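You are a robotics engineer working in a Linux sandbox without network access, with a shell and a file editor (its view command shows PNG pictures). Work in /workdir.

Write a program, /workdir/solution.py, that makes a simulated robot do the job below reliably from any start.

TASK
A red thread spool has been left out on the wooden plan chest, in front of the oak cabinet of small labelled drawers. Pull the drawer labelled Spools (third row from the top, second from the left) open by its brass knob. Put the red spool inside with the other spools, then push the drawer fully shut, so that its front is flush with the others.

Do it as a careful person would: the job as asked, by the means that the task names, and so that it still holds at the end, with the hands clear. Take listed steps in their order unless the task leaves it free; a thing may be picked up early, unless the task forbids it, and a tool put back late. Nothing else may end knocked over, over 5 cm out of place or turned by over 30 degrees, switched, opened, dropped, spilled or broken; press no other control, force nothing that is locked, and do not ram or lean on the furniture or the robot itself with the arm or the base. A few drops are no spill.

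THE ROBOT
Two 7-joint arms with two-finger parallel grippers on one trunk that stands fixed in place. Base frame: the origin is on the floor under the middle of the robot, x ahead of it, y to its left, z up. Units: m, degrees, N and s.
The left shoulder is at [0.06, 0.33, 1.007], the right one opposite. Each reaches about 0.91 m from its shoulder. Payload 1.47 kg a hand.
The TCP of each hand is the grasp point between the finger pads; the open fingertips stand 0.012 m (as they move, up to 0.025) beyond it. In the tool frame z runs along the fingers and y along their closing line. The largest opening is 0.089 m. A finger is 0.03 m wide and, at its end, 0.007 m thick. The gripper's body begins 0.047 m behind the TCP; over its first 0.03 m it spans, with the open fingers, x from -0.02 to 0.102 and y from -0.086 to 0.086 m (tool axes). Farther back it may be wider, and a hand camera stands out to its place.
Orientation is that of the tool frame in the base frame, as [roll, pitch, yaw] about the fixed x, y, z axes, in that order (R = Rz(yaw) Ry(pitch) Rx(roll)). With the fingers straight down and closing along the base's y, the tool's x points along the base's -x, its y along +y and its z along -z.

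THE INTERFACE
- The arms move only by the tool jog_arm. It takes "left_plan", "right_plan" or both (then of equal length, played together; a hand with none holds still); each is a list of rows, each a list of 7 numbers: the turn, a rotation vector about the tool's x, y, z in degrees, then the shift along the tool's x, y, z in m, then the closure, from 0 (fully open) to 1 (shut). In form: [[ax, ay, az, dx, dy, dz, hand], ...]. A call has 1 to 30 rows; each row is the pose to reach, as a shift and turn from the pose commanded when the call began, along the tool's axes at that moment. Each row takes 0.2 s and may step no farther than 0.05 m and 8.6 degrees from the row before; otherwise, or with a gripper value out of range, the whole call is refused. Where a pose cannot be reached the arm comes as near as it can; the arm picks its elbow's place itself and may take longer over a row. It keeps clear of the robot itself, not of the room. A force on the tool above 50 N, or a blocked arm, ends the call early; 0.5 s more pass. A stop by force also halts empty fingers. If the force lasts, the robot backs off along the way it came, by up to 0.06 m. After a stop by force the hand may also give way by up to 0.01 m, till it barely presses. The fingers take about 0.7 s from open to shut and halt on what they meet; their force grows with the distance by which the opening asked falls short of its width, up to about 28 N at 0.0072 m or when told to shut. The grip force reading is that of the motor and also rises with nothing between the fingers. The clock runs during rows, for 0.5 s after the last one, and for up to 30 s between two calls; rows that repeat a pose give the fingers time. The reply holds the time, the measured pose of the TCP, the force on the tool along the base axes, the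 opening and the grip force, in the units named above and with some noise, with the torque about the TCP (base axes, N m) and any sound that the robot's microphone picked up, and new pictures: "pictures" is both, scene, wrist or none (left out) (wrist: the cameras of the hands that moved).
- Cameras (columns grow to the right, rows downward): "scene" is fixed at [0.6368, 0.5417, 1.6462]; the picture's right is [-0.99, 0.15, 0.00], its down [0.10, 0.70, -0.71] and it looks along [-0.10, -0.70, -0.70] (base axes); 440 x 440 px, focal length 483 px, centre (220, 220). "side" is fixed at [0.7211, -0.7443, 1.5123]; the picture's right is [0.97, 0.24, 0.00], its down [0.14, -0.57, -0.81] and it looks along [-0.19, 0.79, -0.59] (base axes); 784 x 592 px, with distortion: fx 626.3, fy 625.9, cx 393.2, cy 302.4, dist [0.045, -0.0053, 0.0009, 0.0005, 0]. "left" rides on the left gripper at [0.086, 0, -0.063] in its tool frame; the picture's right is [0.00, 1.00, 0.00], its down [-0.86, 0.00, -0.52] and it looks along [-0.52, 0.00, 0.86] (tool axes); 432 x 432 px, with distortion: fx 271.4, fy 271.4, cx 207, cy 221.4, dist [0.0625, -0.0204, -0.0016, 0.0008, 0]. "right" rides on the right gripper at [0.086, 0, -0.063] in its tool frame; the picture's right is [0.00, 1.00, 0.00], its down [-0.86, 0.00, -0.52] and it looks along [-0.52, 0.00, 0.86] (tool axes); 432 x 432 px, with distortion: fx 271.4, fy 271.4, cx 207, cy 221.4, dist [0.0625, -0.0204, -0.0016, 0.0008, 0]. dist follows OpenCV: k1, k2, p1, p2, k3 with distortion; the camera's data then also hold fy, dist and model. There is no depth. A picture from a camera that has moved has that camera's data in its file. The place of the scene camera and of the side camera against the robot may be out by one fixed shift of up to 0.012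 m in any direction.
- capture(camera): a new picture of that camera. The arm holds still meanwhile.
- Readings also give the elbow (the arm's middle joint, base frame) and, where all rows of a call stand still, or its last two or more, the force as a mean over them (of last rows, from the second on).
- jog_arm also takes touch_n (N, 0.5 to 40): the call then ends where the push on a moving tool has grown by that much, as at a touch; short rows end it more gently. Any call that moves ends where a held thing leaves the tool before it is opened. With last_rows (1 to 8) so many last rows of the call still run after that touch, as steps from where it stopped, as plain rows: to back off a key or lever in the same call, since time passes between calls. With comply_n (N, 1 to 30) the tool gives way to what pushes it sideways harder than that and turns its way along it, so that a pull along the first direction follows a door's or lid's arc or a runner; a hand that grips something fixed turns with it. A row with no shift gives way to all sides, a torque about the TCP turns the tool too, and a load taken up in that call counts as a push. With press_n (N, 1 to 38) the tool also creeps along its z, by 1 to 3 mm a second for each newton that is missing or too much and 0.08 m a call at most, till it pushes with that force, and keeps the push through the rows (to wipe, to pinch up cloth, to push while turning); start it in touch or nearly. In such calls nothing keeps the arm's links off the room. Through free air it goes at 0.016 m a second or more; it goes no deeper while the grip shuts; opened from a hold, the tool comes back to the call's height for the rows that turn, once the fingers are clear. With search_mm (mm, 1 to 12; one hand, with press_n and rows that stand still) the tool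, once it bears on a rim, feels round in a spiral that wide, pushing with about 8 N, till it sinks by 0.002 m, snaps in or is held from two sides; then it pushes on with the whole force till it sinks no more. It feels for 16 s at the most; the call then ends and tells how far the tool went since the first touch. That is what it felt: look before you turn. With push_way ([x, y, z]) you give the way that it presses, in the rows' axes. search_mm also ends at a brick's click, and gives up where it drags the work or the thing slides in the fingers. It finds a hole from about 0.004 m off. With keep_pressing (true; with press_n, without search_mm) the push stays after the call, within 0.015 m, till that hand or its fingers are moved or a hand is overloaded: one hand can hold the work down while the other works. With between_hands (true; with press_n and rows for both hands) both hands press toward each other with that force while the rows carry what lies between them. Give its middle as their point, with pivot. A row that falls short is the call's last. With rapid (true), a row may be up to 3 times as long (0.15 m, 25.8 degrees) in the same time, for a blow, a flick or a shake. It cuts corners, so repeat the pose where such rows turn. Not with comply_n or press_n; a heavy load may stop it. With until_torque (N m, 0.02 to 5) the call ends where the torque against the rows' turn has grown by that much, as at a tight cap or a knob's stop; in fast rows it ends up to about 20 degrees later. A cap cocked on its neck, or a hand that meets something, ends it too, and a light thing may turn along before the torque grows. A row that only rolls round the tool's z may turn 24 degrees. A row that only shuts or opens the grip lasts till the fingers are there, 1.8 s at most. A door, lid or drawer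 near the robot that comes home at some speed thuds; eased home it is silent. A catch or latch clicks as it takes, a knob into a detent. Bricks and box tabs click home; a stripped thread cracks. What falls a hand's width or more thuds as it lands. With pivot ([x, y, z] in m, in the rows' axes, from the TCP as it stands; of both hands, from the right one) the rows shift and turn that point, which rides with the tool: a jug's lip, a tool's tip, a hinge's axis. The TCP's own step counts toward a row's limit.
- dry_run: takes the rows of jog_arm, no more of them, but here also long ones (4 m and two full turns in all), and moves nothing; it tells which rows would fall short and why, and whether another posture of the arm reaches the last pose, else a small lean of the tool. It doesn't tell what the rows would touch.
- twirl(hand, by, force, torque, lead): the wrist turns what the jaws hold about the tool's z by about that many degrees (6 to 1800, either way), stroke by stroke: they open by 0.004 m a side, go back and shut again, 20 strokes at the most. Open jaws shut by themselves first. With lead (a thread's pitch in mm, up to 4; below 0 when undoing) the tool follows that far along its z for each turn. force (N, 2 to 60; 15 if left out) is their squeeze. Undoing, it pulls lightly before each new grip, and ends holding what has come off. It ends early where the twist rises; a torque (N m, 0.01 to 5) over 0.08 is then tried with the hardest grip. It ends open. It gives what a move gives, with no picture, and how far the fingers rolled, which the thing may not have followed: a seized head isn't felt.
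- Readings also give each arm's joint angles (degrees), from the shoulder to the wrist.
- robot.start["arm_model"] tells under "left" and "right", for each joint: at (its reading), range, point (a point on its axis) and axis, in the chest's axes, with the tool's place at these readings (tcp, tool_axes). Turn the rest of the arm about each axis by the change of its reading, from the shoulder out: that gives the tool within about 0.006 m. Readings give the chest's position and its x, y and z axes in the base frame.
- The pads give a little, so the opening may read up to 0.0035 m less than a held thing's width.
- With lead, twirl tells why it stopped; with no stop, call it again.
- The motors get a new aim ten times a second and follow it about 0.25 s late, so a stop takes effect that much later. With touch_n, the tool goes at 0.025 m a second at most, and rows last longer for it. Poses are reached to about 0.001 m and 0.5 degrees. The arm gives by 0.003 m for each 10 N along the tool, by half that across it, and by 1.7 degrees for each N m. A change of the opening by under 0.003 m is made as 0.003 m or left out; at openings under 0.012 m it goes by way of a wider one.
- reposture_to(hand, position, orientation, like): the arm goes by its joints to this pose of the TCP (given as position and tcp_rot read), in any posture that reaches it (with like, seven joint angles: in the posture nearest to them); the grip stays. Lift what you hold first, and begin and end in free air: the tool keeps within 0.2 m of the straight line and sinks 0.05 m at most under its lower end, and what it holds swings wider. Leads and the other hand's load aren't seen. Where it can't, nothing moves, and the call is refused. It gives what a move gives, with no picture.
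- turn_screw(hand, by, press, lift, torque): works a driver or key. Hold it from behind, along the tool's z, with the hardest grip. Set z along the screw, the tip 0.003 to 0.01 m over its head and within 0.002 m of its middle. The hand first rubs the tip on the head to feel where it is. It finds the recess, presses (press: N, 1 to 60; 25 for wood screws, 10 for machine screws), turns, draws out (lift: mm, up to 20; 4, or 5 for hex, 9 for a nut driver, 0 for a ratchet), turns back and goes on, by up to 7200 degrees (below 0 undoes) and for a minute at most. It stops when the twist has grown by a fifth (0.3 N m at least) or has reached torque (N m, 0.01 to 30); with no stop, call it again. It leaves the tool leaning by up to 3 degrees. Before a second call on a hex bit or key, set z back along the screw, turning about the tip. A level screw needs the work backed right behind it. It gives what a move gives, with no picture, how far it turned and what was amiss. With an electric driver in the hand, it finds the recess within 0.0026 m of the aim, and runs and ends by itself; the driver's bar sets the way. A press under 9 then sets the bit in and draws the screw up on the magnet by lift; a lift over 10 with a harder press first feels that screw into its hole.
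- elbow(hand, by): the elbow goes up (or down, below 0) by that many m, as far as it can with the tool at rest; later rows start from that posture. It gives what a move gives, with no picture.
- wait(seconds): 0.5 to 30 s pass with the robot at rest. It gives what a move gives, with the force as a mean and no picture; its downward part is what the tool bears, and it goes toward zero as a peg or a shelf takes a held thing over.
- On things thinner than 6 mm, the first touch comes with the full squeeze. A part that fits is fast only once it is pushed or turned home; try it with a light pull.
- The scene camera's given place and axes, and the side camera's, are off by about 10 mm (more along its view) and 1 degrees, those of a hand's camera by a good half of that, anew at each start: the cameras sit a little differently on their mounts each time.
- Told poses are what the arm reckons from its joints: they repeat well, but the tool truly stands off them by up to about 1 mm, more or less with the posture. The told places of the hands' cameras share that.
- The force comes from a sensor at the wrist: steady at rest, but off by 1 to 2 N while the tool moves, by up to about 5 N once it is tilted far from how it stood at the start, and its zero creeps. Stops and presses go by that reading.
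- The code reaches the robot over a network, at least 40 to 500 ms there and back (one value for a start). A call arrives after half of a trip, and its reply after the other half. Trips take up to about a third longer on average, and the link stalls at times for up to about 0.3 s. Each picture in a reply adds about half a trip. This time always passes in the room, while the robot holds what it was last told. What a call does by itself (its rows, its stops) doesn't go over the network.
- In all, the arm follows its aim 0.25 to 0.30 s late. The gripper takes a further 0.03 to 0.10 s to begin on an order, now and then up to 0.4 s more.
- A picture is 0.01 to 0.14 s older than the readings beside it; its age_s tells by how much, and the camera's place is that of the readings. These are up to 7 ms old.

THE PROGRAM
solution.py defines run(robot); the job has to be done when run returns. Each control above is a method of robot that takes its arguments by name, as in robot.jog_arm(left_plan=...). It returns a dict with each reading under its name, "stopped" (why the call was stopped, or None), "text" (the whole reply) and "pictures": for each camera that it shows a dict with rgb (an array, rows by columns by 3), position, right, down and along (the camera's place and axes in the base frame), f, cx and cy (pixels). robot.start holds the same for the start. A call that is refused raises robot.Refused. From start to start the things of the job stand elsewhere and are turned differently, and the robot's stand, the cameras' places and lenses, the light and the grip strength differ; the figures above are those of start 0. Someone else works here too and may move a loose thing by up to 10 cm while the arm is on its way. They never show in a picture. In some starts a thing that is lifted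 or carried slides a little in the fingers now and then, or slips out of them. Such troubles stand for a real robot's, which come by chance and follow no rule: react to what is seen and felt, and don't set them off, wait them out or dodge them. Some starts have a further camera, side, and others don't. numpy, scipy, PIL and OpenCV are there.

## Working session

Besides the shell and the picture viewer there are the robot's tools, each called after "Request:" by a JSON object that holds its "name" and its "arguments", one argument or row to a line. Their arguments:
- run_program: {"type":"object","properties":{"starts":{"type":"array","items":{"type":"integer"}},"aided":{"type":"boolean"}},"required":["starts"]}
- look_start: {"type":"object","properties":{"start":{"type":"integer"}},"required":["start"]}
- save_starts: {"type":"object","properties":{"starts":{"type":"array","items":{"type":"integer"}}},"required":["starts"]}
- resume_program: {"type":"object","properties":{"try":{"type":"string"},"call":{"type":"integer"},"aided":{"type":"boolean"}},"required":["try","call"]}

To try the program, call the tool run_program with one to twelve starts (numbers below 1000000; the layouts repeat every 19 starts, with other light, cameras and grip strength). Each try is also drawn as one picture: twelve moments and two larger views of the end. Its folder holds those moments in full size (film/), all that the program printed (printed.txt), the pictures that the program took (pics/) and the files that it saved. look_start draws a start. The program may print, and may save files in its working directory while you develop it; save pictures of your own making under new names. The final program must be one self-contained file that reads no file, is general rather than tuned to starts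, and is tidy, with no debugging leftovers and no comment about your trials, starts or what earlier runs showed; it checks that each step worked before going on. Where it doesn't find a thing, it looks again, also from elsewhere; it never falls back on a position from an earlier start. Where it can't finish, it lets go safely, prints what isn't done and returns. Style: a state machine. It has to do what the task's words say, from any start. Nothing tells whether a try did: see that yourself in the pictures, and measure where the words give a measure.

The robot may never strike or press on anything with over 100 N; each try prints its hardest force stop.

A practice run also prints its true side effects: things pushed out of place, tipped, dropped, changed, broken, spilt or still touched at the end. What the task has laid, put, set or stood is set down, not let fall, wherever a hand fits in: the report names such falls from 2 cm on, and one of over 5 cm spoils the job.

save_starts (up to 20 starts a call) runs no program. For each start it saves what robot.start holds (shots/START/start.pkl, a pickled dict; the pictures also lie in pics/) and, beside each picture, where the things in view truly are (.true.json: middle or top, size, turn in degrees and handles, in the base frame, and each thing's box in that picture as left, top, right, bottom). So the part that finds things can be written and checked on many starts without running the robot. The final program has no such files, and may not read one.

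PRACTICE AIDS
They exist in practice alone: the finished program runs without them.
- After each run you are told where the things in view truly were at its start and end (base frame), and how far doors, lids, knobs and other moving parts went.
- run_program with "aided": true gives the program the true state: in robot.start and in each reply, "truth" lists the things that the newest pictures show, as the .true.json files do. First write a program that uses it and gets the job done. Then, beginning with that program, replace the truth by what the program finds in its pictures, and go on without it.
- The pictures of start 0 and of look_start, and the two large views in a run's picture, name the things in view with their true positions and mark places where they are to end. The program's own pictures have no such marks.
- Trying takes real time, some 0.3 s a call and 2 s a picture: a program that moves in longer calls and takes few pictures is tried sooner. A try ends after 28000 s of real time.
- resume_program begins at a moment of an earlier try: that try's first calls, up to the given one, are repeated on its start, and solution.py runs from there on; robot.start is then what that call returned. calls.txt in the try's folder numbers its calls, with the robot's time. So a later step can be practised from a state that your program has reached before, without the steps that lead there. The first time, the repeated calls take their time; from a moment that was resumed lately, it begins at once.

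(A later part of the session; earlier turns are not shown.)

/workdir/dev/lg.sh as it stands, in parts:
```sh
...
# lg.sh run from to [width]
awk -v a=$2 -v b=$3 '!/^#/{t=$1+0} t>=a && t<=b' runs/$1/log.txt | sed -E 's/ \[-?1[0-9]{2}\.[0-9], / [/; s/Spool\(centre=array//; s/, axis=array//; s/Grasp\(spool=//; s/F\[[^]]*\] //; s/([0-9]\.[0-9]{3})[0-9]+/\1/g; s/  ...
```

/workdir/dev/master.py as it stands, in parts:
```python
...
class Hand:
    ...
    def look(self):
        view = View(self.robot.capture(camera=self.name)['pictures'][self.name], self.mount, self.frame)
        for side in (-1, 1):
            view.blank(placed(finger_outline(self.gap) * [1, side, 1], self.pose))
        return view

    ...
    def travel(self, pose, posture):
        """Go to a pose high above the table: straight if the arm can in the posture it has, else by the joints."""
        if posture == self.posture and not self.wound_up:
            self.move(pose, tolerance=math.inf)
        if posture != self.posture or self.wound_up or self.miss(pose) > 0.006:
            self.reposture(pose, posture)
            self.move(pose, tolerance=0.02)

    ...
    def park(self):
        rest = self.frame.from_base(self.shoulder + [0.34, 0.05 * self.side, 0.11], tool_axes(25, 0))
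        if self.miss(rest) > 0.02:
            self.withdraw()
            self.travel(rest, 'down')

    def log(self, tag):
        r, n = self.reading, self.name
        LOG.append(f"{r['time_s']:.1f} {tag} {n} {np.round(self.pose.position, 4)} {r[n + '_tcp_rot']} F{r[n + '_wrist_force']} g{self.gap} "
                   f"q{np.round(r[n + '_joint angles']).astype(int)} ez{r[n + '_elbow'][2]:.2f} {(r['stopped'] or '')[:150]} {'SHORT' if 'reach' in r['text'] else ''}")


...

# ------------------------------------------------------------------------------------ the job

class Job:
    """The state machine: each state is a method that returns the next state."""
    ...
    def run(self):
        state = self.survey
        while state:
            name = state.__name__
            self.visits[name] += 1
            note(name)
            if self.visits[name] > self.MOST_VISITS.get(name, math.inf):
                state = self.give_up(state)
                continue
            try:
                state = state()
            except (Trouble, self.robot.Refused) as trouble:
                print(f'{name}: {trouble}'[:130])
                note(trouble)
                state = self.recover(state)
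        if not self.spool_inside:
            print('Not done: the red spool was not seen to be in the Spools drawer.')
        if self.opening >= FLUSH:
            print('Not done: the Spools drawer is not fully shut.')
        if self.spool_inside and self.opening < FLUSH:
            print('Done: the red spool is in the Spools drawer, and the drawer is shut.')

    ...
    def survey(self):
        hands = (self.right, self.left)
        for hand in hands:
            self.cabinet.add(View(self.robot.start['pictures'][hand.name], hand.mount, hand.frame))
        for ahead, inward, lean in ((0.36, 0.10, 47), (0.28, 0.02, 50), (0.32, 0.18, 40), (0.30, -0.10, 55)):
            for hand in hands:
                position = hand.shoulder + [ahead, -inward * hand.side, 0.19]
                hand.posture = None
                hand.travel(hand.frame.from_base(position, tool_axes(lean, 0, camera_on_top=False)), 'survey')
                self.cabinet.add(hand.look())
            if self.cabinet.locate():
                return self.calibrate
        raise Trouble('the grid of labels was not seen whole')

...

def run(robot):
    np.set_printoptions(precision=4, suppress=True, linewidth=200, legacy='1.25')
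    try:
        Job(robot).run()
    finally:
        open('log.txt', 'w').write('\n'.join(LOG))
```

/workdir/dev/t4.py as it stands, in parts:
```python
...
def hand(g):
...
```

Request:
{"name": "run_program", "arguments": {
  "starts": [301,302,303,304,310,313],
  "aided": true
}}

```text
start 301: the program ran to its end; ended at 360 s after 218 calls; force stops 0; side effects: none; picture: runs/012_start301/film.png
truly, at the start (base frame, m): spools drawer middle [0.983, 0.123, 0.897], slid to 0.0 (shut 0.0, open 0.21); thread spool middle [0.723, -0.2, 0.758], turned 0.0 degrees
truly, at the end (base frame, m): spools drawer middle [0.983, 0.123, 0.897], slid to 0.0 (shut 0.0, open 0.21); thread spool middle [0.971, 0.087, 0.893], turned -17.0 degrees; bunch of keys middle [0.663, 0.28, 0.743], turned 30.0 degrees; chalk drawer middle [0.983, 0.123, 1.012], slid to 0.0 (shut 0.0, open 0.21); slides drawer middle [0.983, 0.123, 1.127], slid to 0.0 (shut 0.0, open 0.21); stamps drawer middle [0.983, 0.277, 1.012], slid to 0.0 (shut 0.0, open 0.21); bulbs drawer middle [0.983, -0.032, 1.012], slid to 0.0 (shut 0.0, open 0.21); coins drawer middle [0.983, 0.277, 1.127], slid to 0.0 (shut 0.0, open 0.21); keys drawer middle [0.983, -0.032, 1.127], slid to 0.0 (shut 0.0, open 0.21); corks drawer middle [0.983, 0.277, 0.897], slid to 0.0 (shut 0.0, open 0.21); clips drawer middle [0.983, -0.032, 0.897], slid to 0.0 (shut 0.0, open 0.21); pebbles drawer middle [0.983, 0.123, 0.782], slid to 0.0 (shut 0.0, open 0.21)
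truly, parts that move: spools drawer slides from 0 (shut) to 210 (open) mm: 0 at the start, 0 to 208.4 on the way, 0 at the end; chalk drawer slides from 0 (shut) to 210 (open) mm: 0 at the start, 0 to 0 on the way, 0 at the end; corks drawer slides from 0 (shut) to 210 (open) mm: 0 at the start, 0 to 0 on the way, 0 at the end; stamps drawer slides from 0 (shut) to 210 (open) mm: 0 at the start, 0 to 0 on the way, 0 at the end; clips drawer slides from 0 (shut) to 210 (open) mm: 0 at the start, 0 to 0 on the way, 0 at the end; bulbs drawer slides from 0 (shut) to 210 (open) mm: 0 at the start, 0 to 0 on the way, 0 at the end; pebbles drawer slides from 0 (shut) to 210 (open) mm: 0 at the start, 0 to 0 on the way, 0 at the end; slides drawer slides from 0 (shut) to 210 (open) mm: 0 at the start, 0 to 0 on the way, 0 at the end
r took [-0.06  -0.353 -0.185] up az -2 lean 35 (0.004, 0.03)
l took [-0.154 -0.199 -0.185] up az -32 lean 25 (0.004, 0.03)
staged
No hand can take the spool where it is.
l took [-0.109  0.07  -0.185] up az -11 lean 25 (0.004, 0.03)
l took [-0.148 -0.225 -0.185] up az -23 lean 30 (0.004, 0.03)
Done: the red spool is in the Spools drawer, and the drawer is shut.

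start 302: the program crashed; ended at 44 s after 32 calls; force stops 0; side effects: none; picture: runs/012_start302/film.png
truly, at the start (base frame, m): spools drawer middle [0.933, 0.173, 0.897], slid to 0.0 (shut 0.0, open 0.21); thread spool middle [0.719, -0.15, 0.758], turned 0.0 degrees
truly, at the end (base frame, m): spools drawer middle [0.933, 0.173, 0.897], slid to 0.0 (shut 0.0, open 0.21); thread spool middle [0.783, -0.075, 0.758], turned -6.0 degrees; hooks drawer middle [0.933, -0.138, 1.012], slid to 0.0 (shut 0.0, open 0.21); batteries drawer middle [0.933, -0.138, 1.127], slid to 0.0 (shut 0.0, open 0.21); bag with stamps middle [0.63, -0.42, 0.74], its own corners [[0.559, -0.489, 0.74], [0.708, -0.481, 0.74], [0.701, -0.351, 0.74], [0.552, -0.359, 0.74]], 100% lying open; disks drawer middle [0.933, -0.293, 1.012], slid to 0.0 (shut 0.0, open 0.21); fuses drawer middle [0.933, -0.138, 0.897], slid to 0.0 (shut 0.0, open 0.21); film drawer middle [0.933, -0.293, 1.127], slid to 0.0 (shut 0.0, open 0.21); bulbs drawer middle [0.933, 0.018, 1.012], slid to 0.0 (shut 0.0, open 0.21); erasers drawer middle [0.933, -0.293, 0.897], slid to 0.0 (shut 0.0, open 0.21); keys drawer middle [0.933, 0.018, 1.127], slid to 0.0 (shut 0.0, open 0.21)
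truly, parts that move: spools drawer slides from 0 (shut) to 210 (open) mm: 0 at the start, 0 to 0 on the way, 0 at the end; chalk drawer slides from 0 (shut) to 210 (open) mm: 0 at the start, 0 to 0 on the way, 0 at the end; clips drawer slides from 0 (shut) to 210 (open) mm: 0 at the start, 0 to 0 on the way, 0 at the end; bulbs drawer slides from 0 (shut) to 210 (open) mm: 0 at the start, 0 to 0 on the way, 0 at the end; corks drawer slides from 0 (shut) to 210 (open) mm: 0 at the start, 0 to 0 on the way, 0 at the end; stamps drawer slides from 0 (shut) to 210 (open) mm: 0 at the start, 0 to 0 on the way, 0 at the end; pebbles drawer slides from 0 (shut) to 210 (open) mm: 0 at the start, 0 to 0 on the way, 0 at the end; slides drawer slides from 0 (shut) to 210 (open) mm: 0 at the start, 0 to 0 on the way, 0 at the end
Traceback (most recent call last):
  File "solution.py", line 1226, in run
    J(robot).run()
    ~~~~~~~~~~~~^^
  File "solution.py", line 825, in run
    state = state()
  File "solution.py", line 1192, in calibrate
    self.relocate(R, (-0.17, -0.25), 85, lay=True)
    ~~~~~~~~~~~~~^^^^^^^^^^^^^^^^^^^^^^^^^^^^^^^^^
  File "solution.py", line 1172, in relocate
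    grasp = self.fetch(hand, leans, fits, width, spot)
  File "solution.py", line 1166, in fetch
    grasp = [g for g in table_grasps(hand, self.spool, 0, leans, fits, 24) if g.width == width][0]
            ~~~~~~~~~~~~~~~~~~~~~~~~~~~~~~~~~~~~~~~~~~~~~~~~~~~~~~~~~~~~~~~~~~~~~~~~~~~~~~~~~~~^^^
IndexError: list index out of range

start 303: the program ran to its end; ended at 503 s after 294 calls; force stops 0; side effects: none; picture: runs/012_start303/film.png
truly, at the start (base frame, m): spools drawer middle [0.933, 0.173, 0.897], slid to 0.0 (shut 0.0, open 0.21); thread spool middle [0.719, -0.15, 0.758], turned 0.0 degrees
truly, at the end (base frame, m): spools drawer middle [0.933, 0.173, 0.897], slid to 0.0 (shut 0.0, open 0.21); thread spool middle [0.92, 0.133, 0.888], turned 5.0 degrees; bunch of keys middle [0.659, 0.33, 0.743], turned 30.0 degrees; chalk drawer middle [0.933, 0.173, 1.012], slid to 0.0 (shut 0.0, open 0.21); slides drawer middle [0.933, 0.173, 1.127], slid to 0.0 (shut 0.0, open 0.21); bulbs drawer middle [0.933, 0.018, 1.012], slid to 0.0 (shut 0.0, open 0.21); stamps drawer middle [0.933, 0.327, 1.012], slid to 0.0 (shut 0.0, open 0.21); keys drawer middle [0.933, 0.018, 1.127], slid to 0.0 (shut 0.0, open 0.21); coins drawer middle [0.933, 0.327, 1.127], slid to 0.0 (shut 0.0, open 0.21); clips drawer middle [0.933, 0.018, 0.897], slid to 0.0 (shut 0.0, open 0.21); corks drawer middle [0.933, 0.327, 0.897], slid to 0.0 (shut 0.0, open 0.21); pebbles drawer middle [0.933, 0.173, 0.782], slid to -0.0 (shut 0.0, open 0.21); bag with stamps middle [0.63, -0.42, 0.74], its own corners [[0.559, -0.489, 0.74], [0.708, -0.481, 0.74], [0.701, -0.351, 0.74], [0.552, -0.359, 0.74]], 100% lying open
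truly, parts that move: spools drawer slides from 0 (shut) to 210 (open) mm: 0 at the start, 0 to 206.4 on the way, 0 at the end; chalk drawer slides from 0 (shut) to 210 (open) mm: 0 at the start, 0 to 0 on the way, 0 at the end; clips drawer slides from 0 (shut) to 210 (open) mm: 0 at the start, 0 to 0 on the way, 0 at the end; corks drawer slides from 0 (shut) to 210 (open) mm: 0 at the start, 0 to 0 on the way, 0 at the end; bulbs drawer slides from 0 (shut) to 210 (open) mm: 0 at the start, 0 to 0 on the way, 0 at the end; stamps drawer slides from 0 (shut) to 210 (open) mm: 0 at the start, 0 to 0 on the way, 0 at the end; pebbles drawer slides from 0 (shut) to 210 (open) mm: 0 at the start, 0 to 0.1 on the way, -0 at the end; slides drawer slides from 0 (shut) to 210 (open) mm: 0 at the start, 0 to 0 on the way, 0 at the end
r took [-0.108 -0.322 -0.185] up az 15 lean 25 (0.004, 0.03)
l took [-0.151 -0.244 -0.189] LYING az -15 lean 62 (-0.007, 0.012)
staged
No hand can take the spool where it is.
l took [-0.015 -0.021 -0.189] LYING az 15 lean 55 (-0.007, 0.03)
carry: the left hand was stopped: stopped in row 18 (left hand): the held thing left the tool; the commanded pose is now the measu
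r took [-0.081 -0.165 -0.189] LYING az 57 lean 25 (0.004, 0.03)
l took [-0.148 -0.227 -0.189] LYING az -21 lean 30 (0.004, 0.03)
carry: the left hand was stopped: stopped in row 12 (left hand): the held thing left the tool; the commanded pose is now the measu
l took [-0.063 -0.166 -0.189] LYING az 0 lean 62 (0.004, 0.03)
l took [-0.147 -0.229 -0.189] LYING az -36 lean 30 (0.004, 0.03)
Done: the red spool is in the Spools drawer, and the drawer is shut.

start 304: the program ran to its end; ended at 240 s after 147 calls; force stops 0; side effects: none; picture: runs/012_start304/film.png
truly, at the start (base frame, m): spools drawer middle [0.933, 0.073, 0.897], slid to 0.0 (shut 0.0, open 0.21); thread spool middle [0.694, -0.25, 0.758], turned 0.0 degrees
truly, at the end (base frame, m): spools drawer middle [0.933, 0.073, 0.897], slid to -0.0 (shut 0.0, open 0.21); thread spool middle [0.921, 0.035, 0.888], turned 5.0 degrees; bunch of keys middle [0.634, 0.23, 0.743], turned 30.0 degrees; chalk drawer middle [0.933, 0.073, 1.012], slid to 0.0 (shut 0.0, open 0.21); slides drawer middle [0.933, 0.073, 1.127], slid to 0.0 (shut 0.0, open 0.21); bulbs drawer middle [0.933, -0.082, 1.012], slid to 0.0 (shut 0.0, open 0.21); stamps drawer middle [0.933, 0.228, 1.012], slid to 0.0 (shut 0.0, open 0.21); keys drawer middle [0.933, -0.082, 1.127], slid to 0.0 (shut 0.0, open 0.21); coins drawer middle [0.933, 0.228, 1.127], slid to 0.0 (shut 0.0, open 0.21); clips drawer middle [0.933, -0.082, 0.897], slid to 0.0 (shut 0.0, open 0.21); corks drawer middle [0.933, 0.228, 0.897], slid to 0.0 (shut 0.0, open 0.21); pebbles drawer middle [0.933, 0.073, 0.782], slid to 0.0 (shut 0.0, open 0.21)
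truly, parts that move: spools drawer slides from 0 (shut) to 210 (open) mm: 0 at the start, 0 to 205.7 on the way, -0 at the end; chalk drawer slides from 0 (shut) to 210 (open) mm: 0 at the start, 0 to 0 on the way, 0 at the end; clips drawer slides from 0 (shut) to 210 (open) mm: 0 at the start, 0 to 0 on the way, 0 at the end; bulbs drawer slides from 0 (shut) to 210 (open) mm: 0 at the start, 0 to 0 on the way, 0 at the end; corks drawer slides from 0 (shut) to 210 (open) mm: 0 at the start, 0 to 0 on the way, 0 at the end; stamps drawer slides from 0 (shut) to 210 (open) mm: 0 at the start, 0 to 0 on the way, 0 at the end; pebbles drawer slides from 0 (shut) to 210 (open) mm: 0 at the start, 0 to 0 on the way, 0 at the end; slides drawer slides from 0 (shut) to 210 (open) mm: 0 at the start, 0 to 0 on the way, 0 at the end
staged
l took [-0.169 -0.289 -0.185] up az -42 lean 30 (0.004, 0.03)
carry: something is in the way under the spool
l took [-0.18  -0.229 -0.185] up az -40 lean 30 (0.004, 0.03)
carry: the left hand was stopped: stopped in row 6 (left hand): the held thing left the tool; the commanded pose is now the measur
l took [-0.199 -0.2   -0.189] LYING az -36 lean 30 (0.004, 0.03)
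Done: the red spool is in the Spools drawer, and the drawer is shut.

start 310: the program ran to its end; ended at 396 s after 199 calls; force stops 0; side effects: none; picture: runs/012_start310/film.png
truly, at the start (base frame, m): spools drawer middle [0.983, 0.123, 0.897], slid to 0.0 (shut 0.0, open 0.21); thread spool middle [0.727, -0.2, 0.758], turned 0.0 degrees
truly, at the end (base frame, m): spools drawer middle [0.983, 0.123, 0.897], slid to 0.0 (shut 0.0, open 0.21); thread spool middle [0.972, 0.088, 0.893], turned -27.0 degrees; bunch of keys middle [0.667, 0.28, 0.743], turned 30.0 degrees; chalk drawer middle [0.983, 0.123, 1.012], slid to 0.0 (shut 0.0, open 0.21); slides drawer middle [0.983, 0.123, 1.127], slid to 0.0 (shut 0.0, open 0.21); stamps drawer middle [0.983, 0.277, 1.012], slid to 0.0 (shut 0.0, open 0.21); bulbs drawer middle [0.983, -0.032, 1.012], slid to 0.0 (shut 0.0, open 0.21); coins drawer middle [0.983, 0.277, 1.127], slid to 0.0 (shut 0.0, open 0.21); keys drawer middle [0.983, -0.032, 1.127], slid to 0.0 (shut 0.0, open 0.21); corks drawer middle [0.983, 0.277, 0.897], slid to 0.0 (shut 0.0, open 0.21); clips drawer middle [0.983, -0.032, 0.897], slid to 0.0 (shut 0.0, open 0.21); pebbles drawer middle [0.983, 0.123, 0.782], slid to 0.0 (shut 0.0, open 0.21)
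truly, parts that move: spools drawer slides from 0 (shut) to 210 (open) mm: 0 at the start, 0 to 208 on the way, 0 at the end; chalk drawer slides from 0 (shut) to 210 (open) mm: 0 at the start, 0 to 0 on the way, 0 at the end; corks drawer slides from 0 (shut) to 210 (open) mm: 0 at the start, 0 to 0 on the way, 0 at the end; stamps drawer slides from 0 (shut) to 210 (open) mm: 0 at the start, 0 to 0 on the way, 0 at the end; clips drawer slides from 0 (shut) to 210 (open) mm: 0 at the start, 0 to 0 on the way, 0 at the end; bulbs drawer slides from 0 (shut) to 210 (open) mm: 0 at the start, 0 to 0 on the way, 0 at the end; pebbles drawer slides from 0 (shut) to 210 (open) mm: 0 at the start, 0 to 0 on the way, 0 at the end; slides drawer slides from 0 (shut) to 210 (open) mm: 0 at the start, 0 to 0 on the way, 0 at the end
r took [-0.145 -0.322 -0.185] up az 11 lean 25 (0.004, 0.03)
l took [-0.152 -0.199 -0.185] up az -32 lean 25 (0.004, 0.03)
staged
No hand can take the spool where it is.
r took [-0.118 -0.029 -0.185] up az 31 lean 30 (0.004, 0.03)
l took [-0.153 -0.225 -0.185] up az -33 lean 30 (0.004, 0.03)
Done: the red spool is in the Spools drawer, and the drawer is shut.

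start 313: the program crashed; ended at 48 s after 32 calls; force stops 0; side effects: none; picture: runs/012_start313/film.png
truly, at the start (base frame, m): spools drawer middle [0.983, 0.173, 0.897], slid to 0.0 (shut 0.0, open 0.21); thread spool middle [0.781, -0.15, 0.758], turned 0.0 degrees
truly, at the end (base frame, m): spools drawer middle [0.983, 0.173, 0.897], slid to 0.0 (shut 0.0, open 0.21); thread spool middle [0.832, -0.079, 0.758], turned -4.0 degrees; hooks drawer middle [0.983, -0.138, 1.012], slid to 0.0 (shut 0.0, open 0.21); batteries drawer middle [0.983, -0.138, 1.127], slid to 0.0 (shut 0.0, open 0.21); fuses drawer middle [0.983, -0.138, 0.897], slid to 0.0 (shut 0.0, open 0.21); disks drawer middle [0.983, -0.293, 1.012], slid to 0.0 (shut 0.0, open 0.21); film drawer middle [0.983, -0.293, 1.127], slid to 0.0 (shut 0.0, open 0.21); bulbs drawer middle [0.983, 0.018, 1.012], slid to 0.0 (shut 0.0, open 0.21); bag with stamps middle [0.68, -0.42, 0.74], its own corners [[0.609, -0.489, 0.74], [0.758, -0.481, 0.74], [0.751, -0.351, 0.74], [0.602, -0.359, 0.74]], 100% lying open; keys drawer middle [0.983, 0.018, 1.127], slid to 0.0 (shut 0.0, open 0.21); erasers drawer middle [0.983, -0.293, 0.897], slid to 0.0 (shut 0.0, open 0.21); clips drawer middle [0.983, 0.018, 0.897], slid to 0.0 (shut 0.0, open 0.21)
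truly, parts that move: spools drawer slides from 0 (shut) to 210 (open) mm: 0 at the start, 0 to 0 on the way, 0 at the end; chalk drawer slides from 0 (shut) to 210 (open) mm: 0 at the start, 0 to 0 on the way, 0 at the end; clips drawer slides from 0 (shut) to 210 (open) mm: 0 at the start, 0 to 0 on the way, 0 at the end; bulbs drawer slides from 0 (shut) to 210 (open) mm: 0 at the start, 0 to 0 on the way, 0 at the end; corks drawer slides from 0 (shut) to 210 (open) mm: 0 at the start, 0 to 0 on the way, 0 at the end; stamps drawer slides from 0 (shut) to 210 (open) mm: 0 at the start, 0 to 0 on the way, 0 at the end; pebbles drawer slides from 0 (shut) to 210 (open) mm: 0 at the start, 0 to 0 on the way, 0 at the end; slides drawer slides from 0 (shut) to 210 (open) mm: 0 at the start, 0 to 0 on the way, 0 at the end
Traceback (most recent call last):
  File "solution.py", line 1226, in run
    J(robot).run()
    ~~~~~~~~~~~~^^
  File "solution.py", line 825, in run
    state = state()
  File "solution.py", line 1192, in calibrate
    self.relocate(R, (-0.17, -0.25), 85, lay=True)
    ~~~~~~~~~~~~~^^^^^^^^^^^^^^^^^^^^^^^^^^^^^^^^^
  File "solution.py", line 1172, in relocate
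    grasp = self.fetch(hand, leans, fits, width, spot)
  File "solution.py", line 1166, in fetch
    grasp = [g for g in table_grasps(hand, self.spool, 0, leans, fits, 24) if g.width == width][0]
            ~~~~~~~~~~~~~~~~~~~~~~~~~~~~~~~~~~~~~~~~~~~~~~~~~~~~~~~~~~~~~~~~~~~~~~~~~~~~~~~~~~~^^^
IndexError: list index out of range
```

```bash
cd /workdir && for n in 303 304; do echo == $n; grep -B9 -A1 "^[0-9].*held thing" runs/012_start$n/log.txt | sed -E 's/Spool\(centre=array//; s/, axis=array//; s/Grasp\(spool=//; s/ +/ /g; s/q\[[^]]*\] ez[0-9.]+//' | cut -c1-135; done
```

```text
== 303
236.8 jog left [-0.0742 -0.0379 -0.147 ] [180.0, -54.9, 15.3] F[0.2, -0.1, -0.4] g0.066  
237.8 jog left [-0.0755 -0.037 -0.1477] [180.0, -54.9, 15.3] F[0.2, 0.2, -0.5] g0.066  
243.3 jog left [-0.0395 -0.028 -0.1734] [180.0, -54.9, 15.3] F[0.5, 0.3, -0.5] g0.066  
244.9 grip left [-0.0398 -0.0287 -0.1731] [179.7, -55.1, 15.1] F[-2.5, 0.1, 0.2] g0.0363  
# carry
246.5 jog left [-0.0789 -0.0375 -0.1708] [-179.9, -55.0, 15.3] F[0.7, 0.2, -0.5] g0.0363  
# truth [-0.0546 -0.0355 -0.1856] yaw -171.0 tilt 94
247.9 jog left [-0.079 -0.0377 -0.1582] [-179.8, -55.0, 15.2] F[0.4, 0.4, -0.5] g0.0363  
# truth [-0.0556 -0.0355 -0.1726] yaw -171.0 tilt 94
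252.1 jog left [-0.1718 -0.2117 -0.1579] [-179.8, -55.0, -31.9] F[0.3, 0.1, -0.5] g0.0  stopped in row 18 (left hand): the held thing l
# the left hand was stopped: stopped in row 18 (left hand): the held thing left the tool; the commanded pose is now the measured one
--
# seen ([-0.1476, -0.2267, -0.189 ])([-0.9511, 0.309 , 0. ])) 0.8011342883110046
# take
369.6 jog left [-0.1554 -0.2244 -0.1697] [-179.9, -30.0, -20.9] F[0.5, 0.1, -0.1] g0.058  
371.2 grip left [-0.1554 -0.2244 -0.1697] [-179.9, -30.0, -20.9] F[0.5, 0.1, 0.0] g0.0279  
# carry
372.4 jog left [-0.1554 -0.2244 -0.1563] [-179.9, -30.0, -20.9] F[0.6, 0.5, -0.2] g0.0279  
# truth [-0.1495 -0.228 -0.1756] yaw 69.0 tilt 90
374.2 jog left [-0.1574 -0.1866 -0.1558] [-179.8, -30.0, -20.4] F[0.4, 0.3, -0.4] g0.0279  
# truth [-0.1513 -0.19 -0.1746] yaw 69.0 tilt 90
377.1 jog left [-0.1391 -0.1622 -0.0306] [179.8, -30.0, -26.4] F[0.1, 0.2, 0.0] g0.0  stopped in row 12 (left hand): the held thing lef
# the left hand was stopped: stopped in row 12 (left hand): the held thing left the tool; the commanded pose is now the measured one
== 304
145.4 jog left [-0.2038 -0.2087 -0.129 ] [179.9, -29.9, -39.7] F[-0.1, -0.2, -0.1] g0.0584  
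# truth [-0.1815 -0.2257 -0.1856] yaw 4.0 tilt 0
# seen ([-0.1796, -0.2287, -0.185 ])([0., 0., 1.])) 0.8765360116958618
# take
148.3 jog left [-0.1852 -0.2242 -0.1656] [179.9, -29.9, -39.7] F[0.2, 0.2, -0.2] g0.0584  
149.9 grip left [-0.1853 -0.224 -0.1657] [179.9, -29.9, -39.7] F[0.3, 0.1, 0.0] g0.0276  
# carry
151.1 jog left [-0.1864 -0.2218 -0.1518] [179.9, -29.9, -39.7] F[-0.2, -0.1, -0.2] g0.0276  
# truth [-0.1815 -0.2237 -0.1716] yaw 4.0 tilt 0
152.7 jog left [-0.1703 -0.2013 -0.0968] [179.9, -30.1, -39.2] F[0.1, 0.0, 0.0] g0.0  stopped in row 6 (left hand): the held thing left
# the left hand was stopped: stopped in row 6 (left hand): the held thing left the tool; the commanded pose is now the measured one
```

```bash
cd /workdir && cp dev/master.py dev/master_012.py && python3 - <<'E'
import re
s=open('dev/master.py').read()
def rep(a,b,n=1):
    global s
    assert s.count(a)==n,(s.count(a),a)
    s=s.replace(a,b)
def cut(a,b,new=''):
    global s
    i=s.index(a); j=s.index(b,i); s=s[:i]+new+s[j:]
cut("    def log(self, tag):","# ------------------------------------------------------------------------------------ the job")
s=s.replace("self.travel(rest, 'down')\n\n#","self.travel(rest, 'down')\n\n\n#")
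s=re.sub(r'^\s*(note\(|self\.log\(|find_spool\.score =|find_tops\.all =|f = self\.cabinet\.frame).*\n','',s,flags=re.M)
s=re.sub(r'^.*# DBG\n','',s,flags=re.M)
rep("                hand.look()\n","")
rep("'[:130])","')")
s=s[:s.index("def run(robot):")]+"def run(robot):\n    Job(robot).run()\n"
open('dev/final.py','w').write(s)
E
awk 'length>120{print FILENAME":"FNR": "length}' dev/final.py; grep -n "note\|LOG\|\.log(" dev/final.py; sed -n '/^# -* moving/,$p' dev/final.py
```

```text
dev/final.py:393: 122
dev/final.py:1055: 122
146:        self.logs = np.log(cv2.GaussianBlur(self.rgb.astype(np.float32), (0, 0), 0.7) + 3)
# ------------------------------------------------------------------------------------ moving

class Hand:
    """One arm with its gripper and camera."""

    def __init__(self, robot, name, frame, mount):
        self.robot, self.name, self.frame, self.mount = robot, name, frame, mount
        self.reading = robot.start
        self.side = 1 if name == 'left' else -1
        self.closure = 0.0
        self.posture = None
        shoulder = robot.start['arm_model'][name]['point'][1]
        self.shoulder = robot.start['chest position'] + np.array(robot.start['chest axes']).T @ shoulder

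    @property
    def pose(self):
        axes = Rotation.from_euler('xyz', self.reading[self.name + '_tcp_rot'], degrees=True).as_matrix()
        return self.frame.from_base(np.array(self.reading[self.name + '_position']), axes)

    @property
    def gap(self):
        return self.reading[self.name + '_finger_gap']

    @property
    def wound_up(self):
        joints = self.reading[self.name + '_joint angles']
        return max(abs(joints[2]), abs(joints[4])) > 80

    def from_shoulder(self, point):
        return point - self.frame.axes.T @ (self.shoulder - self.frame.origin)

    def azimuth_to(self, point):
        return azimuth_of(self.from_shoulder(np.append(point[:2], 0)))

    def reaches(self, pose):
        along = pose.axes[:, 2]
        wrist = self.from_shoulder(pose.position - WRIST_BACK * along)
        beside = np.linalg.norm(wrist - (wrist @ along) * along)
        return math.hypot(wrist @ along, beside - WRIST_OFFSET) < WRIST_FARTHEST

    def kept_off_shoulder(self, pose):
        """The pose, moved outward as far as the arm needs to fold up behind it."""
        wrist = self.from_shoulder(pose.position - WRIST_BACK * pose.axes[:, 2])
        missing = math.sqrt(max(0, WRIST_NEAREST ** 2 - wrist[2] ** 2)) - np.linalg.norm(wrist[:2])
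        return shifted(pose, max(0, missing) * heading(azimuth_of(wrist)))

    def wrist_points(self, pose):
        """Points on the axes of wrist and forearm, with the elbow upright and with it swung outward."""
        along = pose.axes[:, 2]
        flange = pose.position - WRIST_BACK * along
        back = -unit(self.from_shoulder(flange))
        offset = WRIST_OFFSET * unit(back - (back @ along) * along)
        wrists = flange + Rotation.from_rotvec(np.outer([0, 25 * self.side], along), degrees=True).apply(offset)
        return np.vstack([wrists + length * (back + 0.4 * UP) for length in (0, 0.05, 0.1)])

    @staticmethod
    def free_turn(lean):
        """How far the hand may turn out of the arm's plane: least at the lean where the wrist is straight."""
        return float(np.interp(lean, [10, 20, 30, 35, 45, 55], [120, 60, 40, 30, 0, 30]))

    def look(self):
        view = View(self.robot.capture(camera=self.name)['pictures'][self.name], self.mount, self.frame)
        for side in (-1, 1):
            view.blank(placed(finger_outline(self.gap) * [1, side, 1], self.pose))
        return view

    def jog(self, pose, step=FAST, touch=None, rest=1):
        """Go straight to a pose; False if the arm was stopped on the way."""
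        for _ in range(10):
            position, axes = self.pose
            shift = axes.T @ (pose.position - position)
            turn = Rotation.from_matrix(axes.T @ pose.axes).as_rotvec(degrees=True)
            count = max(1, math.ceil(np.linalg.norm(shift) / step), math.ceil(np.linalg.norm(turn) / 5))
            shares = [min(row / count, 1) for row in range(1, min(count + rest, 30) + 1)]
            rows = [[*map(float, share * turn), *map(float, share * shift), self.closure] for share in shares]
            guard = {'touch_n': touch} if touch else {}
            self.reading = self.robot.jog_arm(**{self.name + '_plan': rows}, **guard)
            if self.reading['stopped']:
                return False
            if shares[-1] == 1:
                return True
        return False

    def miss(self, pose):
        return np.linalg.norm(self.pose.position - pose.position)

    def move(self, pose, step=FAST, touch=None, settle=0.004, tolerance=0.006):
        """Go to a pose through free air, once more if it is missed by over settle, and check that it is reached."""
        for _ in range(2):
            if not self.jog(pose, step, touch):
                raise Trouble(f'the {self.name} hand was stopped: {self.reading["stopped"]}')
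            if self.miss(pose) < settle:
                return
        if self.miss(pose) > tolerance:
            raise Trouble(f'the {self.name} hand does not reach its aim')

    def grip(self, gap):
        closure = float(np.clip(1 - gap / FULL_GAP, 0, 1))
        if closure != self.closure:
            self.reading = self.robot.jog_arm(**{self.name + '_plan': [[0.0] * 6 + [closure]] * 3})
            self.closure = closure

    def reposture(self, pose, posture):
        """Go by the joints to the pose or, if there is no way there, to one near it."""
        position, axes = self.frame.to_base(*pose)
        orientation = Rotation.from_matrix(axes).as_euler('xyz', degrees=True).tolist()
        halfway = (self.frame.to_base(*self.pose).position - position) / 2
        for detour in (0.0 * UP, 0.06 * UP, halfway + 0.03 * UP, 2 * halfway + 0.06 * UP):
            try:
                self.reading = self.robot.reposture_to(hand=self.name, position=(position + detour).tolist(),
                                                       orientation=orientation, like=POSTURES[posture])
            except self.robot.Refused:
                continue
            if self.reading['stopped']:
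                raise Trouble(f'the {self.name} arm was stopped: {self.reading["stopped"]}')
            self.posture = posture
            return

    def travel(self, pose, posture):
        """Go to a pose high above the table: straight if the arm can in the posture it has, else by the joints."""
        if posture == self.posture and not self.wound_up:
            self.move(pose, tolerance=math.inf)
        if posture != self.posture or self.wound_up or self.miss(pose) > 0.006:
            self.reposture(pose, posture)
            self.move(pose, tolerance=0.02)

    def withdraw(self):
        """Back along the fingers and up to travel height."""
        if self.posture not in (None, 'survey') and self.pose.position[2] < TRAVEL_HEIGHT - 0.02:
            high, near, over = way_in(self, self.pose)
            self.jog(over, STEADY)
            self.jog(near)
            self.move(high, tolerance=0.06)

    def park(self):
        rest = self.frame.from_base(self.shoulder + [0.34, 0.05 * self.side, 0.11], tool_axes(25, 0))
        if self.miss(rest) > 0.02:
            self.withdraw()
            self.travel(rest, 'down')


# ------------------------------------------------------------------------------------ the job

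class Job:
    """The state machine: each state is a method that returns the next state."""

    MOST_VISITS = {'survey': 2, 'calibrate': 2, 'open_drawer': 10, 'inspect_drawer': 5, 'search_table': 30,
                   'choose_grasp': 40, 'check_drawer': 20, 'shut_drawer': 12}

    def __init__(self, robot):
        self.robot = robot
        frame, mounts = Frame(), np.zeros((2, 6))
        self.left, self.right = (Hand(robot, name, frame, mount) for name, mount in zip(('left', 'right'), mounts))
        self.cabinet = Cabinet(frame, mounts)
        self.visits = Counter()
        self.opening = 0.0
        self.shut_reading = 0.0
        self.drawer_views, self.tops = [], []
        self.spool, self.hand = None, self.right
        self.plan, self.trail = None, []
        self.vain_searches = 0
        self.spool_inside = self.making_room = False

    def run(self):
        state = self.survey
        while state:
            name = state.__name__
            self.visits[name] += 1
            if self.visits[name] > self.MOST_VISITS.get(name, math.inf):
                state = self.give_up(state)
                continue
            try:
                state = state()
            except (Trouble, self.robot.Refused) as trouble:
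                print(f'{name}: {trouble}')
                state = self.recover(state)
        if not self.spool_inside:
            print('Not done: the red spool was not seen to be in the Spools drawer.')
        if self.opening >= FLUSH:
            print('Not done: the Spools drawer is not fully shut.')
        if self.spool_inside and self.opening < FLUSH:
            print('Done: the red spool is in the Spools drawer, and the drawer is shut.')

    def give_up(self, state):
        """Leave the drawer shut, if that can be done."""
        self.making_room = False
        return self.shut_drawer if self.opening >= FLUSH and state != self.shut_drawer else None

    def recover(self, state):
        """Let go safely, get clear, and choose where to go on."""
        if state == self.carry:
            self.spool = Spool(self.hand.pose.position, UP)
        try:
            if self.holding():
                self.put_back()
            for hand in (self.left, self.right):
                if hand.closure == 1 and hand.gap > 0.005:
                    hand.grip(hand.gap + RELEASE_PLAY)
                hand.withdraw()
        except (Trouble, self.robot.Refused) as trouble:
            print(f'while getting clear: {trouble}')
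        was_high = any(pose.position[2] > FLOOR for pose in self.trail)
        self.plan, self.trail = None, []
        if state in (self.choose_grasp, self.pick_up, self.take, self.carry):
            return self.check_drawer if was_high else self.search_table
        return state

    # The cabinet and its drawer.

    def survey(self):
        hands = (self.right, self.left)
        for hand in hands:
            self.cabinet.add(View(self.robot.start['pictures'][hand.name], hand.mount, hand.frame))
        for ahead, inward, lean in ((0.36, 0.10, 47), (0.28, 0.02, 50), (0.32, 0.18, 40), (0.30, -0.10, 55)):
            for hand in hands:
                position = hand.shoulder + [ahead, -inward * hand.side, 0.19]
                hand.posture = None
                hand.travel(hand.frame.from_base(position, tool_axes(lean, 0, camera_on_top=False)), 'survey')
                self.cabinet.add(hand.look())
            if self.cabinet.locate():
                return self.calibrate
        raise Trouble('the grid of labels was not seen whole')

    def calibrate(self):
        """With the camera turned over and nearer to the labels, its mount and the cabinet come out exactly."""
        self.right.park()
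        self.left.travel(self.facing_drawer(FULL_OPENING), 'level')
        self.cabinet.add(self.left.look())
        self.left.move(self.facing_drawer(0.0))
        view = self.left.look()
        self.cabinet.add(view)
        self.cabinet.refine()
        self.shut_reading = measure_opening(view) or 0.0
        return self.open_drawer

    @staticmethod
    def facing_drawer(opening):
        return Pose(np.array([-opening - 0.15, 0, TRAVEL_HEIGHT * min(1, 0.1 + opening / 0.15)]), tool_axes(80, 0))

    @staticmethod
    def at_knob(opening, short_by):
        return Pose(np.array([KNOB_TIP - opening - short_by, 0, KNOB_HEIGHT + 0.003]), tool_axes(80, 0))

    def face_drawer(self):
        """Bring the left hand in front of the drawer and measure how far that is open."""
        hand = self.left
        self.right.park()
        if hand.posture != 'level':
            hand.withdraw()
            hand.travel(Pose(np.array([-0.32, 0, 0.15]), tool_axes(30, -15)), 'down')
            hand.travel(self.facing_drawer(FULL_OPENING), 'level')
        hand.grip(FULL_GAP)
        for stand_off in (0.0, 0.03, 0.07):
            hand.move(shifted(self.facing_drawer(self.opening), stand_off * (0.5 * UP - INWARD)))
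            seen = measure_opening(hand.look())
            if seen is not None:
                self.opening = seen - self.shut_reading
                return
        raise Trouble('the Spools label is not to be seen')

    def open_drawer(self):
        hand = self.left
        self.face_drawer()
        if self.opening > FULL_OPENING - 0.004:
            return self.inspect_drawer
        hand.grip(0.045)
        hand.move(self.at_knob(self.opening, 0.045), settle=0.0015)
        hand.move(self.at_knob(self.opening, 0.005), SLOW, touch=8)
        hand.grip(0.0)
        if abs(hand.gap - 2 * KNOB_RADIUS) > 0.004:
            raise Trouble('the fingers missed the knob')
        start = hand.pose
        hand.jog(self.at_knob(FULL_OPENING, 0.005), SLOW, touch=40)
        self.opening += start.position[0] - hand.pose.position[0]
        hand.grip(0.045)
        hand.move(self.at_knob(self.opening, 0.06), STEADY)
        return self.open_drawer

    def look_into_drawer(self):
        """Yields pictures of the open drawer from one place after another."""
        hand = self.left
        self.use(hand)
        if hand.posture != 'down':
            hand.travel(Pose(np.array([-0.30, 0, 0.155]), tool_axes(30, -20)), 'down')
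        hand.grip(FULL_GAP)
        for x, y, azimuth in ((-0.17, 0.0, -20), (-0.16, -0.03, -25), (-0.14, 0.01, -45)):
            hand.move(Pose(np.array([x, y, TRAVEL_HEIGHT - 0.015]), tool_axes(35, azimuth)))
            yield hand.look()

    def inspect_drawer(self):
        """Note where the other spools stand; two pictures have to agree on how many there are."""
        self.drawer_views, counts = [], []
        for view in self.look_into_drawer():
            self.tops = find_tops(view, self.opening)
            self.drawer_views.append(view)
            if self.tops and len(self.tops) in counts:
                return self.search_table
            counts.append(len(self.tops))
        raise Trouble('the spools in the drawer were not made out')

    def check_drawer(self):
        """The red spool is inside if there is one more top, or new red where it lies on its side."""
        self.spool_inside = False
        for before, view in zip(self.drawer_views, self.look_into_drawer()):
            tops = find_tops(view, self.opening)
            if len(tops) > len(self.tops) or red_gain(before, view, self.opening) > 0.3:
                self.spool_inside = True
                return self.shut_drawer
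            if len(tops) == len(self.tops):
                self.tops = tops
        return self.search_table

    def shut_drawer(self):
        hand = self.left
        self.face_drawer()
        if self.opening < FLUSH:
            hand.move(self.facing_drawer(0.1))
            return self.search_table if self.making_room else None
        hand.grip(0.0)
        hand.move(self.at_knob(self.opening, 0.05), settle=0.002)
        push = 14 if self.opening > 0.012 else 30
        if self.opening > 0.012:
            hand.jog(self.at_knob(0.010, tip_length(0)), SLOW, touch=40)
        hand.jog(self.at_knob(-0.015, tip_length(0)), CREEP, touch=push)
        self.opening = max(FLUSH, KNOB_TIP - tip_length(0) - hand.pose.position[0])
        hand.move(self.at_knob(self.opening, 0.07), STEADY)
        return self.shut_drawer

    # The spool.

    def other_than(self, hand):
        return self.right if hand is self.left else self.left

    def use(self, hand):
        """Get the other hand out of the way, and this one up to travel height."""
        self.other_than(hand).park()
        hand.withdraw()
        self.hand = hand

    def search_table(self):
        spots = [(self.right, np.array([-0.13, y])) for y in (-0.3, -0.15, -0.55)]
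        spots += [(self.left, np.array([-0.15, y])) for y in (-0.2, 0.12)]
        if self.spool is not None:
            spots.insert(0, (self.hand, self.spool.centre[:2]))
        for hand, spot in spots:
            self.use(hand)
            hand.grip(FULL_GAP)
            azimuth = hand.azimuth_to(spot)
            back = min(0.23, np.linalg.norm(hand.from_shoulder(np.append(spot, 0))[:2]) - 0.46)
            hand.travel(Pose(np.append(spot, TRAVEL_HEIGHT) - back * heading(azimuth), tool_axes(37, azimuth)), 'down')
            self.spool = find_spool(hand.look(), self.opening)
            if self.spool is not None:
                self.vain_searches = 0
                return self.choose_grasp
        print('The red spool is not to be seen on the table.')
        self.vain_searches += 1
        if self.vain_searches >= 2:
            return self.give_up(self.search_table)
        return self.check_drawer if self.opening >= FLUSH else self.search_table

    def plans(self):
        """Only the left hand reaches into the drawer; a spool that it cannot take well is first moved over to it."""
        if not self.making_room:
            drops = {}
            for grasp in table_grasps(self.left, self.spool, self.opening, (30, 25), [EASY_FIT], 12):
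                if grasp.width < SPOOL_LENGTH:
                    if grasp.lean not in drops:
                        drops[grasp.lean] = find_gap(self.left, grasp, self.opening, self.tops)
                    if drops[grasp.lean] is not None:
                        yield plan_put_in(self.left, grasp, drops[grasp.lean], self.opening)
        for leans, fits in (((25, 30, 20, 35, 10, 0, 55, 62), [EASY_FIT]), ((55, 62, 30), ALL_FITS)):
            grasps = [(hand, grasp) for hand in (self.hand, self.other_than(self.hand))
                      for grasp in table_grasps(hand, self.spool, self.opening, leans, fits, 24)]
            for most_askew, (hand, grasp) in itertools.product((12, 90), grasps):
                plan = plan_handover(hand, self.left, grasp, self.opening, most_askew)
                if plan is not None and not alike(plan.drop.spool, self.spool, 0.01):
                    yield plan

    def choose_grasp(self):
        self.plan = next(filter(None, self.plans()), None)
        if self.plan is not None:
            self.use(self.plan.hand)
            return self.pick_up
        print('No hand can take the spool where it is.')
        if self.making_room:
            return self.give_up(self.choose_grasp)
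        self.making_room = True
        return self.shut_drawer

    def pick_up(self):
        """The spool may have been moved: look at it on the way down until it is seen twice in one place."""
        hand, grasp, planned = self.hand, self.plan.grasp, self.spool
        hand.travel(way_in(hand, grasp_pose(grasp))[0], 'down' if grasp.lean < FORWARD_LEAN else 'forward')
        hand.grip(grasp.width + EASY_FIT.play)
        for stage in (1, 2, 2, 2):
            hand.move(way_in(hand, grasp_pose(grasp))[stage], settle=0.003)
            last, self.spool = self.spool, find_spool(hand.look(), self.opening, self.spool)
            if self.spool is None:
                self.spool = last
                return self.search_table
            grasp = grasp._replace(spool=grasp.spool._replace(centre=self.spool.centre))
            if not alike(self.spool, planned, 0.015) or table_room(hand, grasp, self.opening) < 0.001:
                break
            if stage == 2 and alike(self.spool, last, 0.004):
                self.plan = self.plan._replace(grasp=grasp)
                return self.take
        return self.choose_grasp

    def take(self):
        hand, grasp = self.hand, self.plan.grasp
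        pose = grasp_pose(grasp)
        hand.grip(grasp.width + grasp.fit.play)
        if grasp.fit != EASY_FIT:
            hand.move(way_in(hand, pose)[-1], STEADY, settle=0.001)
        self.trail = [pose]
        hand.move(pose, SLOW if grasp.fit == EASY_FIT else 2 * CREEP, touch=5, settle=0.0015)
        hand.grip(0.0)
        if not self.holding():
            raise Trouble('the fingers did not get the spool')
        return self.carry

    def holding(self):
        return self.plan is not None and self.hand.closure == 1 and -0.006 < self.hand.gap - self.plan.grasp.width < 0.004

    def check_hold(self):
        if not self.holding():
            raise Trouble('the spool has slipped out of the fingers')

    def carry(self):
        hand, _, route, drop = self.plan
        for pose in route:
            if hand.miss(pose) > 0.003 or pose is route[-1]:
                self.trail.append(pose)
                hand.move(pose, STEADY, settle=0.0012 if pose is route[-1] else 0.004)
                self.check_hold()
        rest = grasp_pose(drop)
        above = self.lower(rest)
        self.check_hold()
        if above > 0.017:
            raise Trouble('something is in the way under the spool')
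        hand.grip(drop.width + RELEASE_PLAY)
        if drop.spool.centre[2] > FLOOR:
            hand.move(route[-1], SLOW, touch=6)
            hand.move(over_walls(drop), STEADY)
            hand.move(shifted(over_walls(drop), 0.04 * UP - 0.04 * INWARD))
            self.plan, self.trail = None, []
            return self.check_drawer
        hand.grip(drop.width + drop.fit.play)
        self.plan, self.trail, self.spool = None, [], drop.spool
        self.use(self.left)
        if self.making_room:
            self.making_room = False
            return self.open_drawer
        return self.search_table

    def lower(self, rest):
        """Go down until the spool bears on something; gives how far above the resting pose that is."""
        hand = self.hand
        if hand.pose.position[2] > rest.position[2] + 0.02:
            hand.jog(shifted(rest, 0.015 * UP), 3 * CREEP, touch=3.5)
        for touch in (2.5, 3.5, 4.5):
            before = hand.pose.position[2]
            hand.jog(shifted(rest, -0.005 * UP), CREEP, touch=touch)
            above = hand.pose.position[2] - rest.position[2]
            if above < 0.002 or before - hand.pose.position[2] < 0.002 or not self.holding():
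                break
        return above

    def put_back(self):
        """Take the spool back the way it came, as far as the table, and set it down there."""
        hand, table_pose = self.hand, self.trail[0]
        for pose in reversed(self.trail[1:-1]):
            hand.jog(pose, STEADY)
            if pose.position[2] < FLOOR:
                break
        position, axes = hand.pose
        self.lower(Pose(np.append(position[:2], table_pose.position[2]), axes))
        hand.grip(self.plan.grasp.width + RELEASE_PLAY)


def run(robot):
    Job(robot).run()
```

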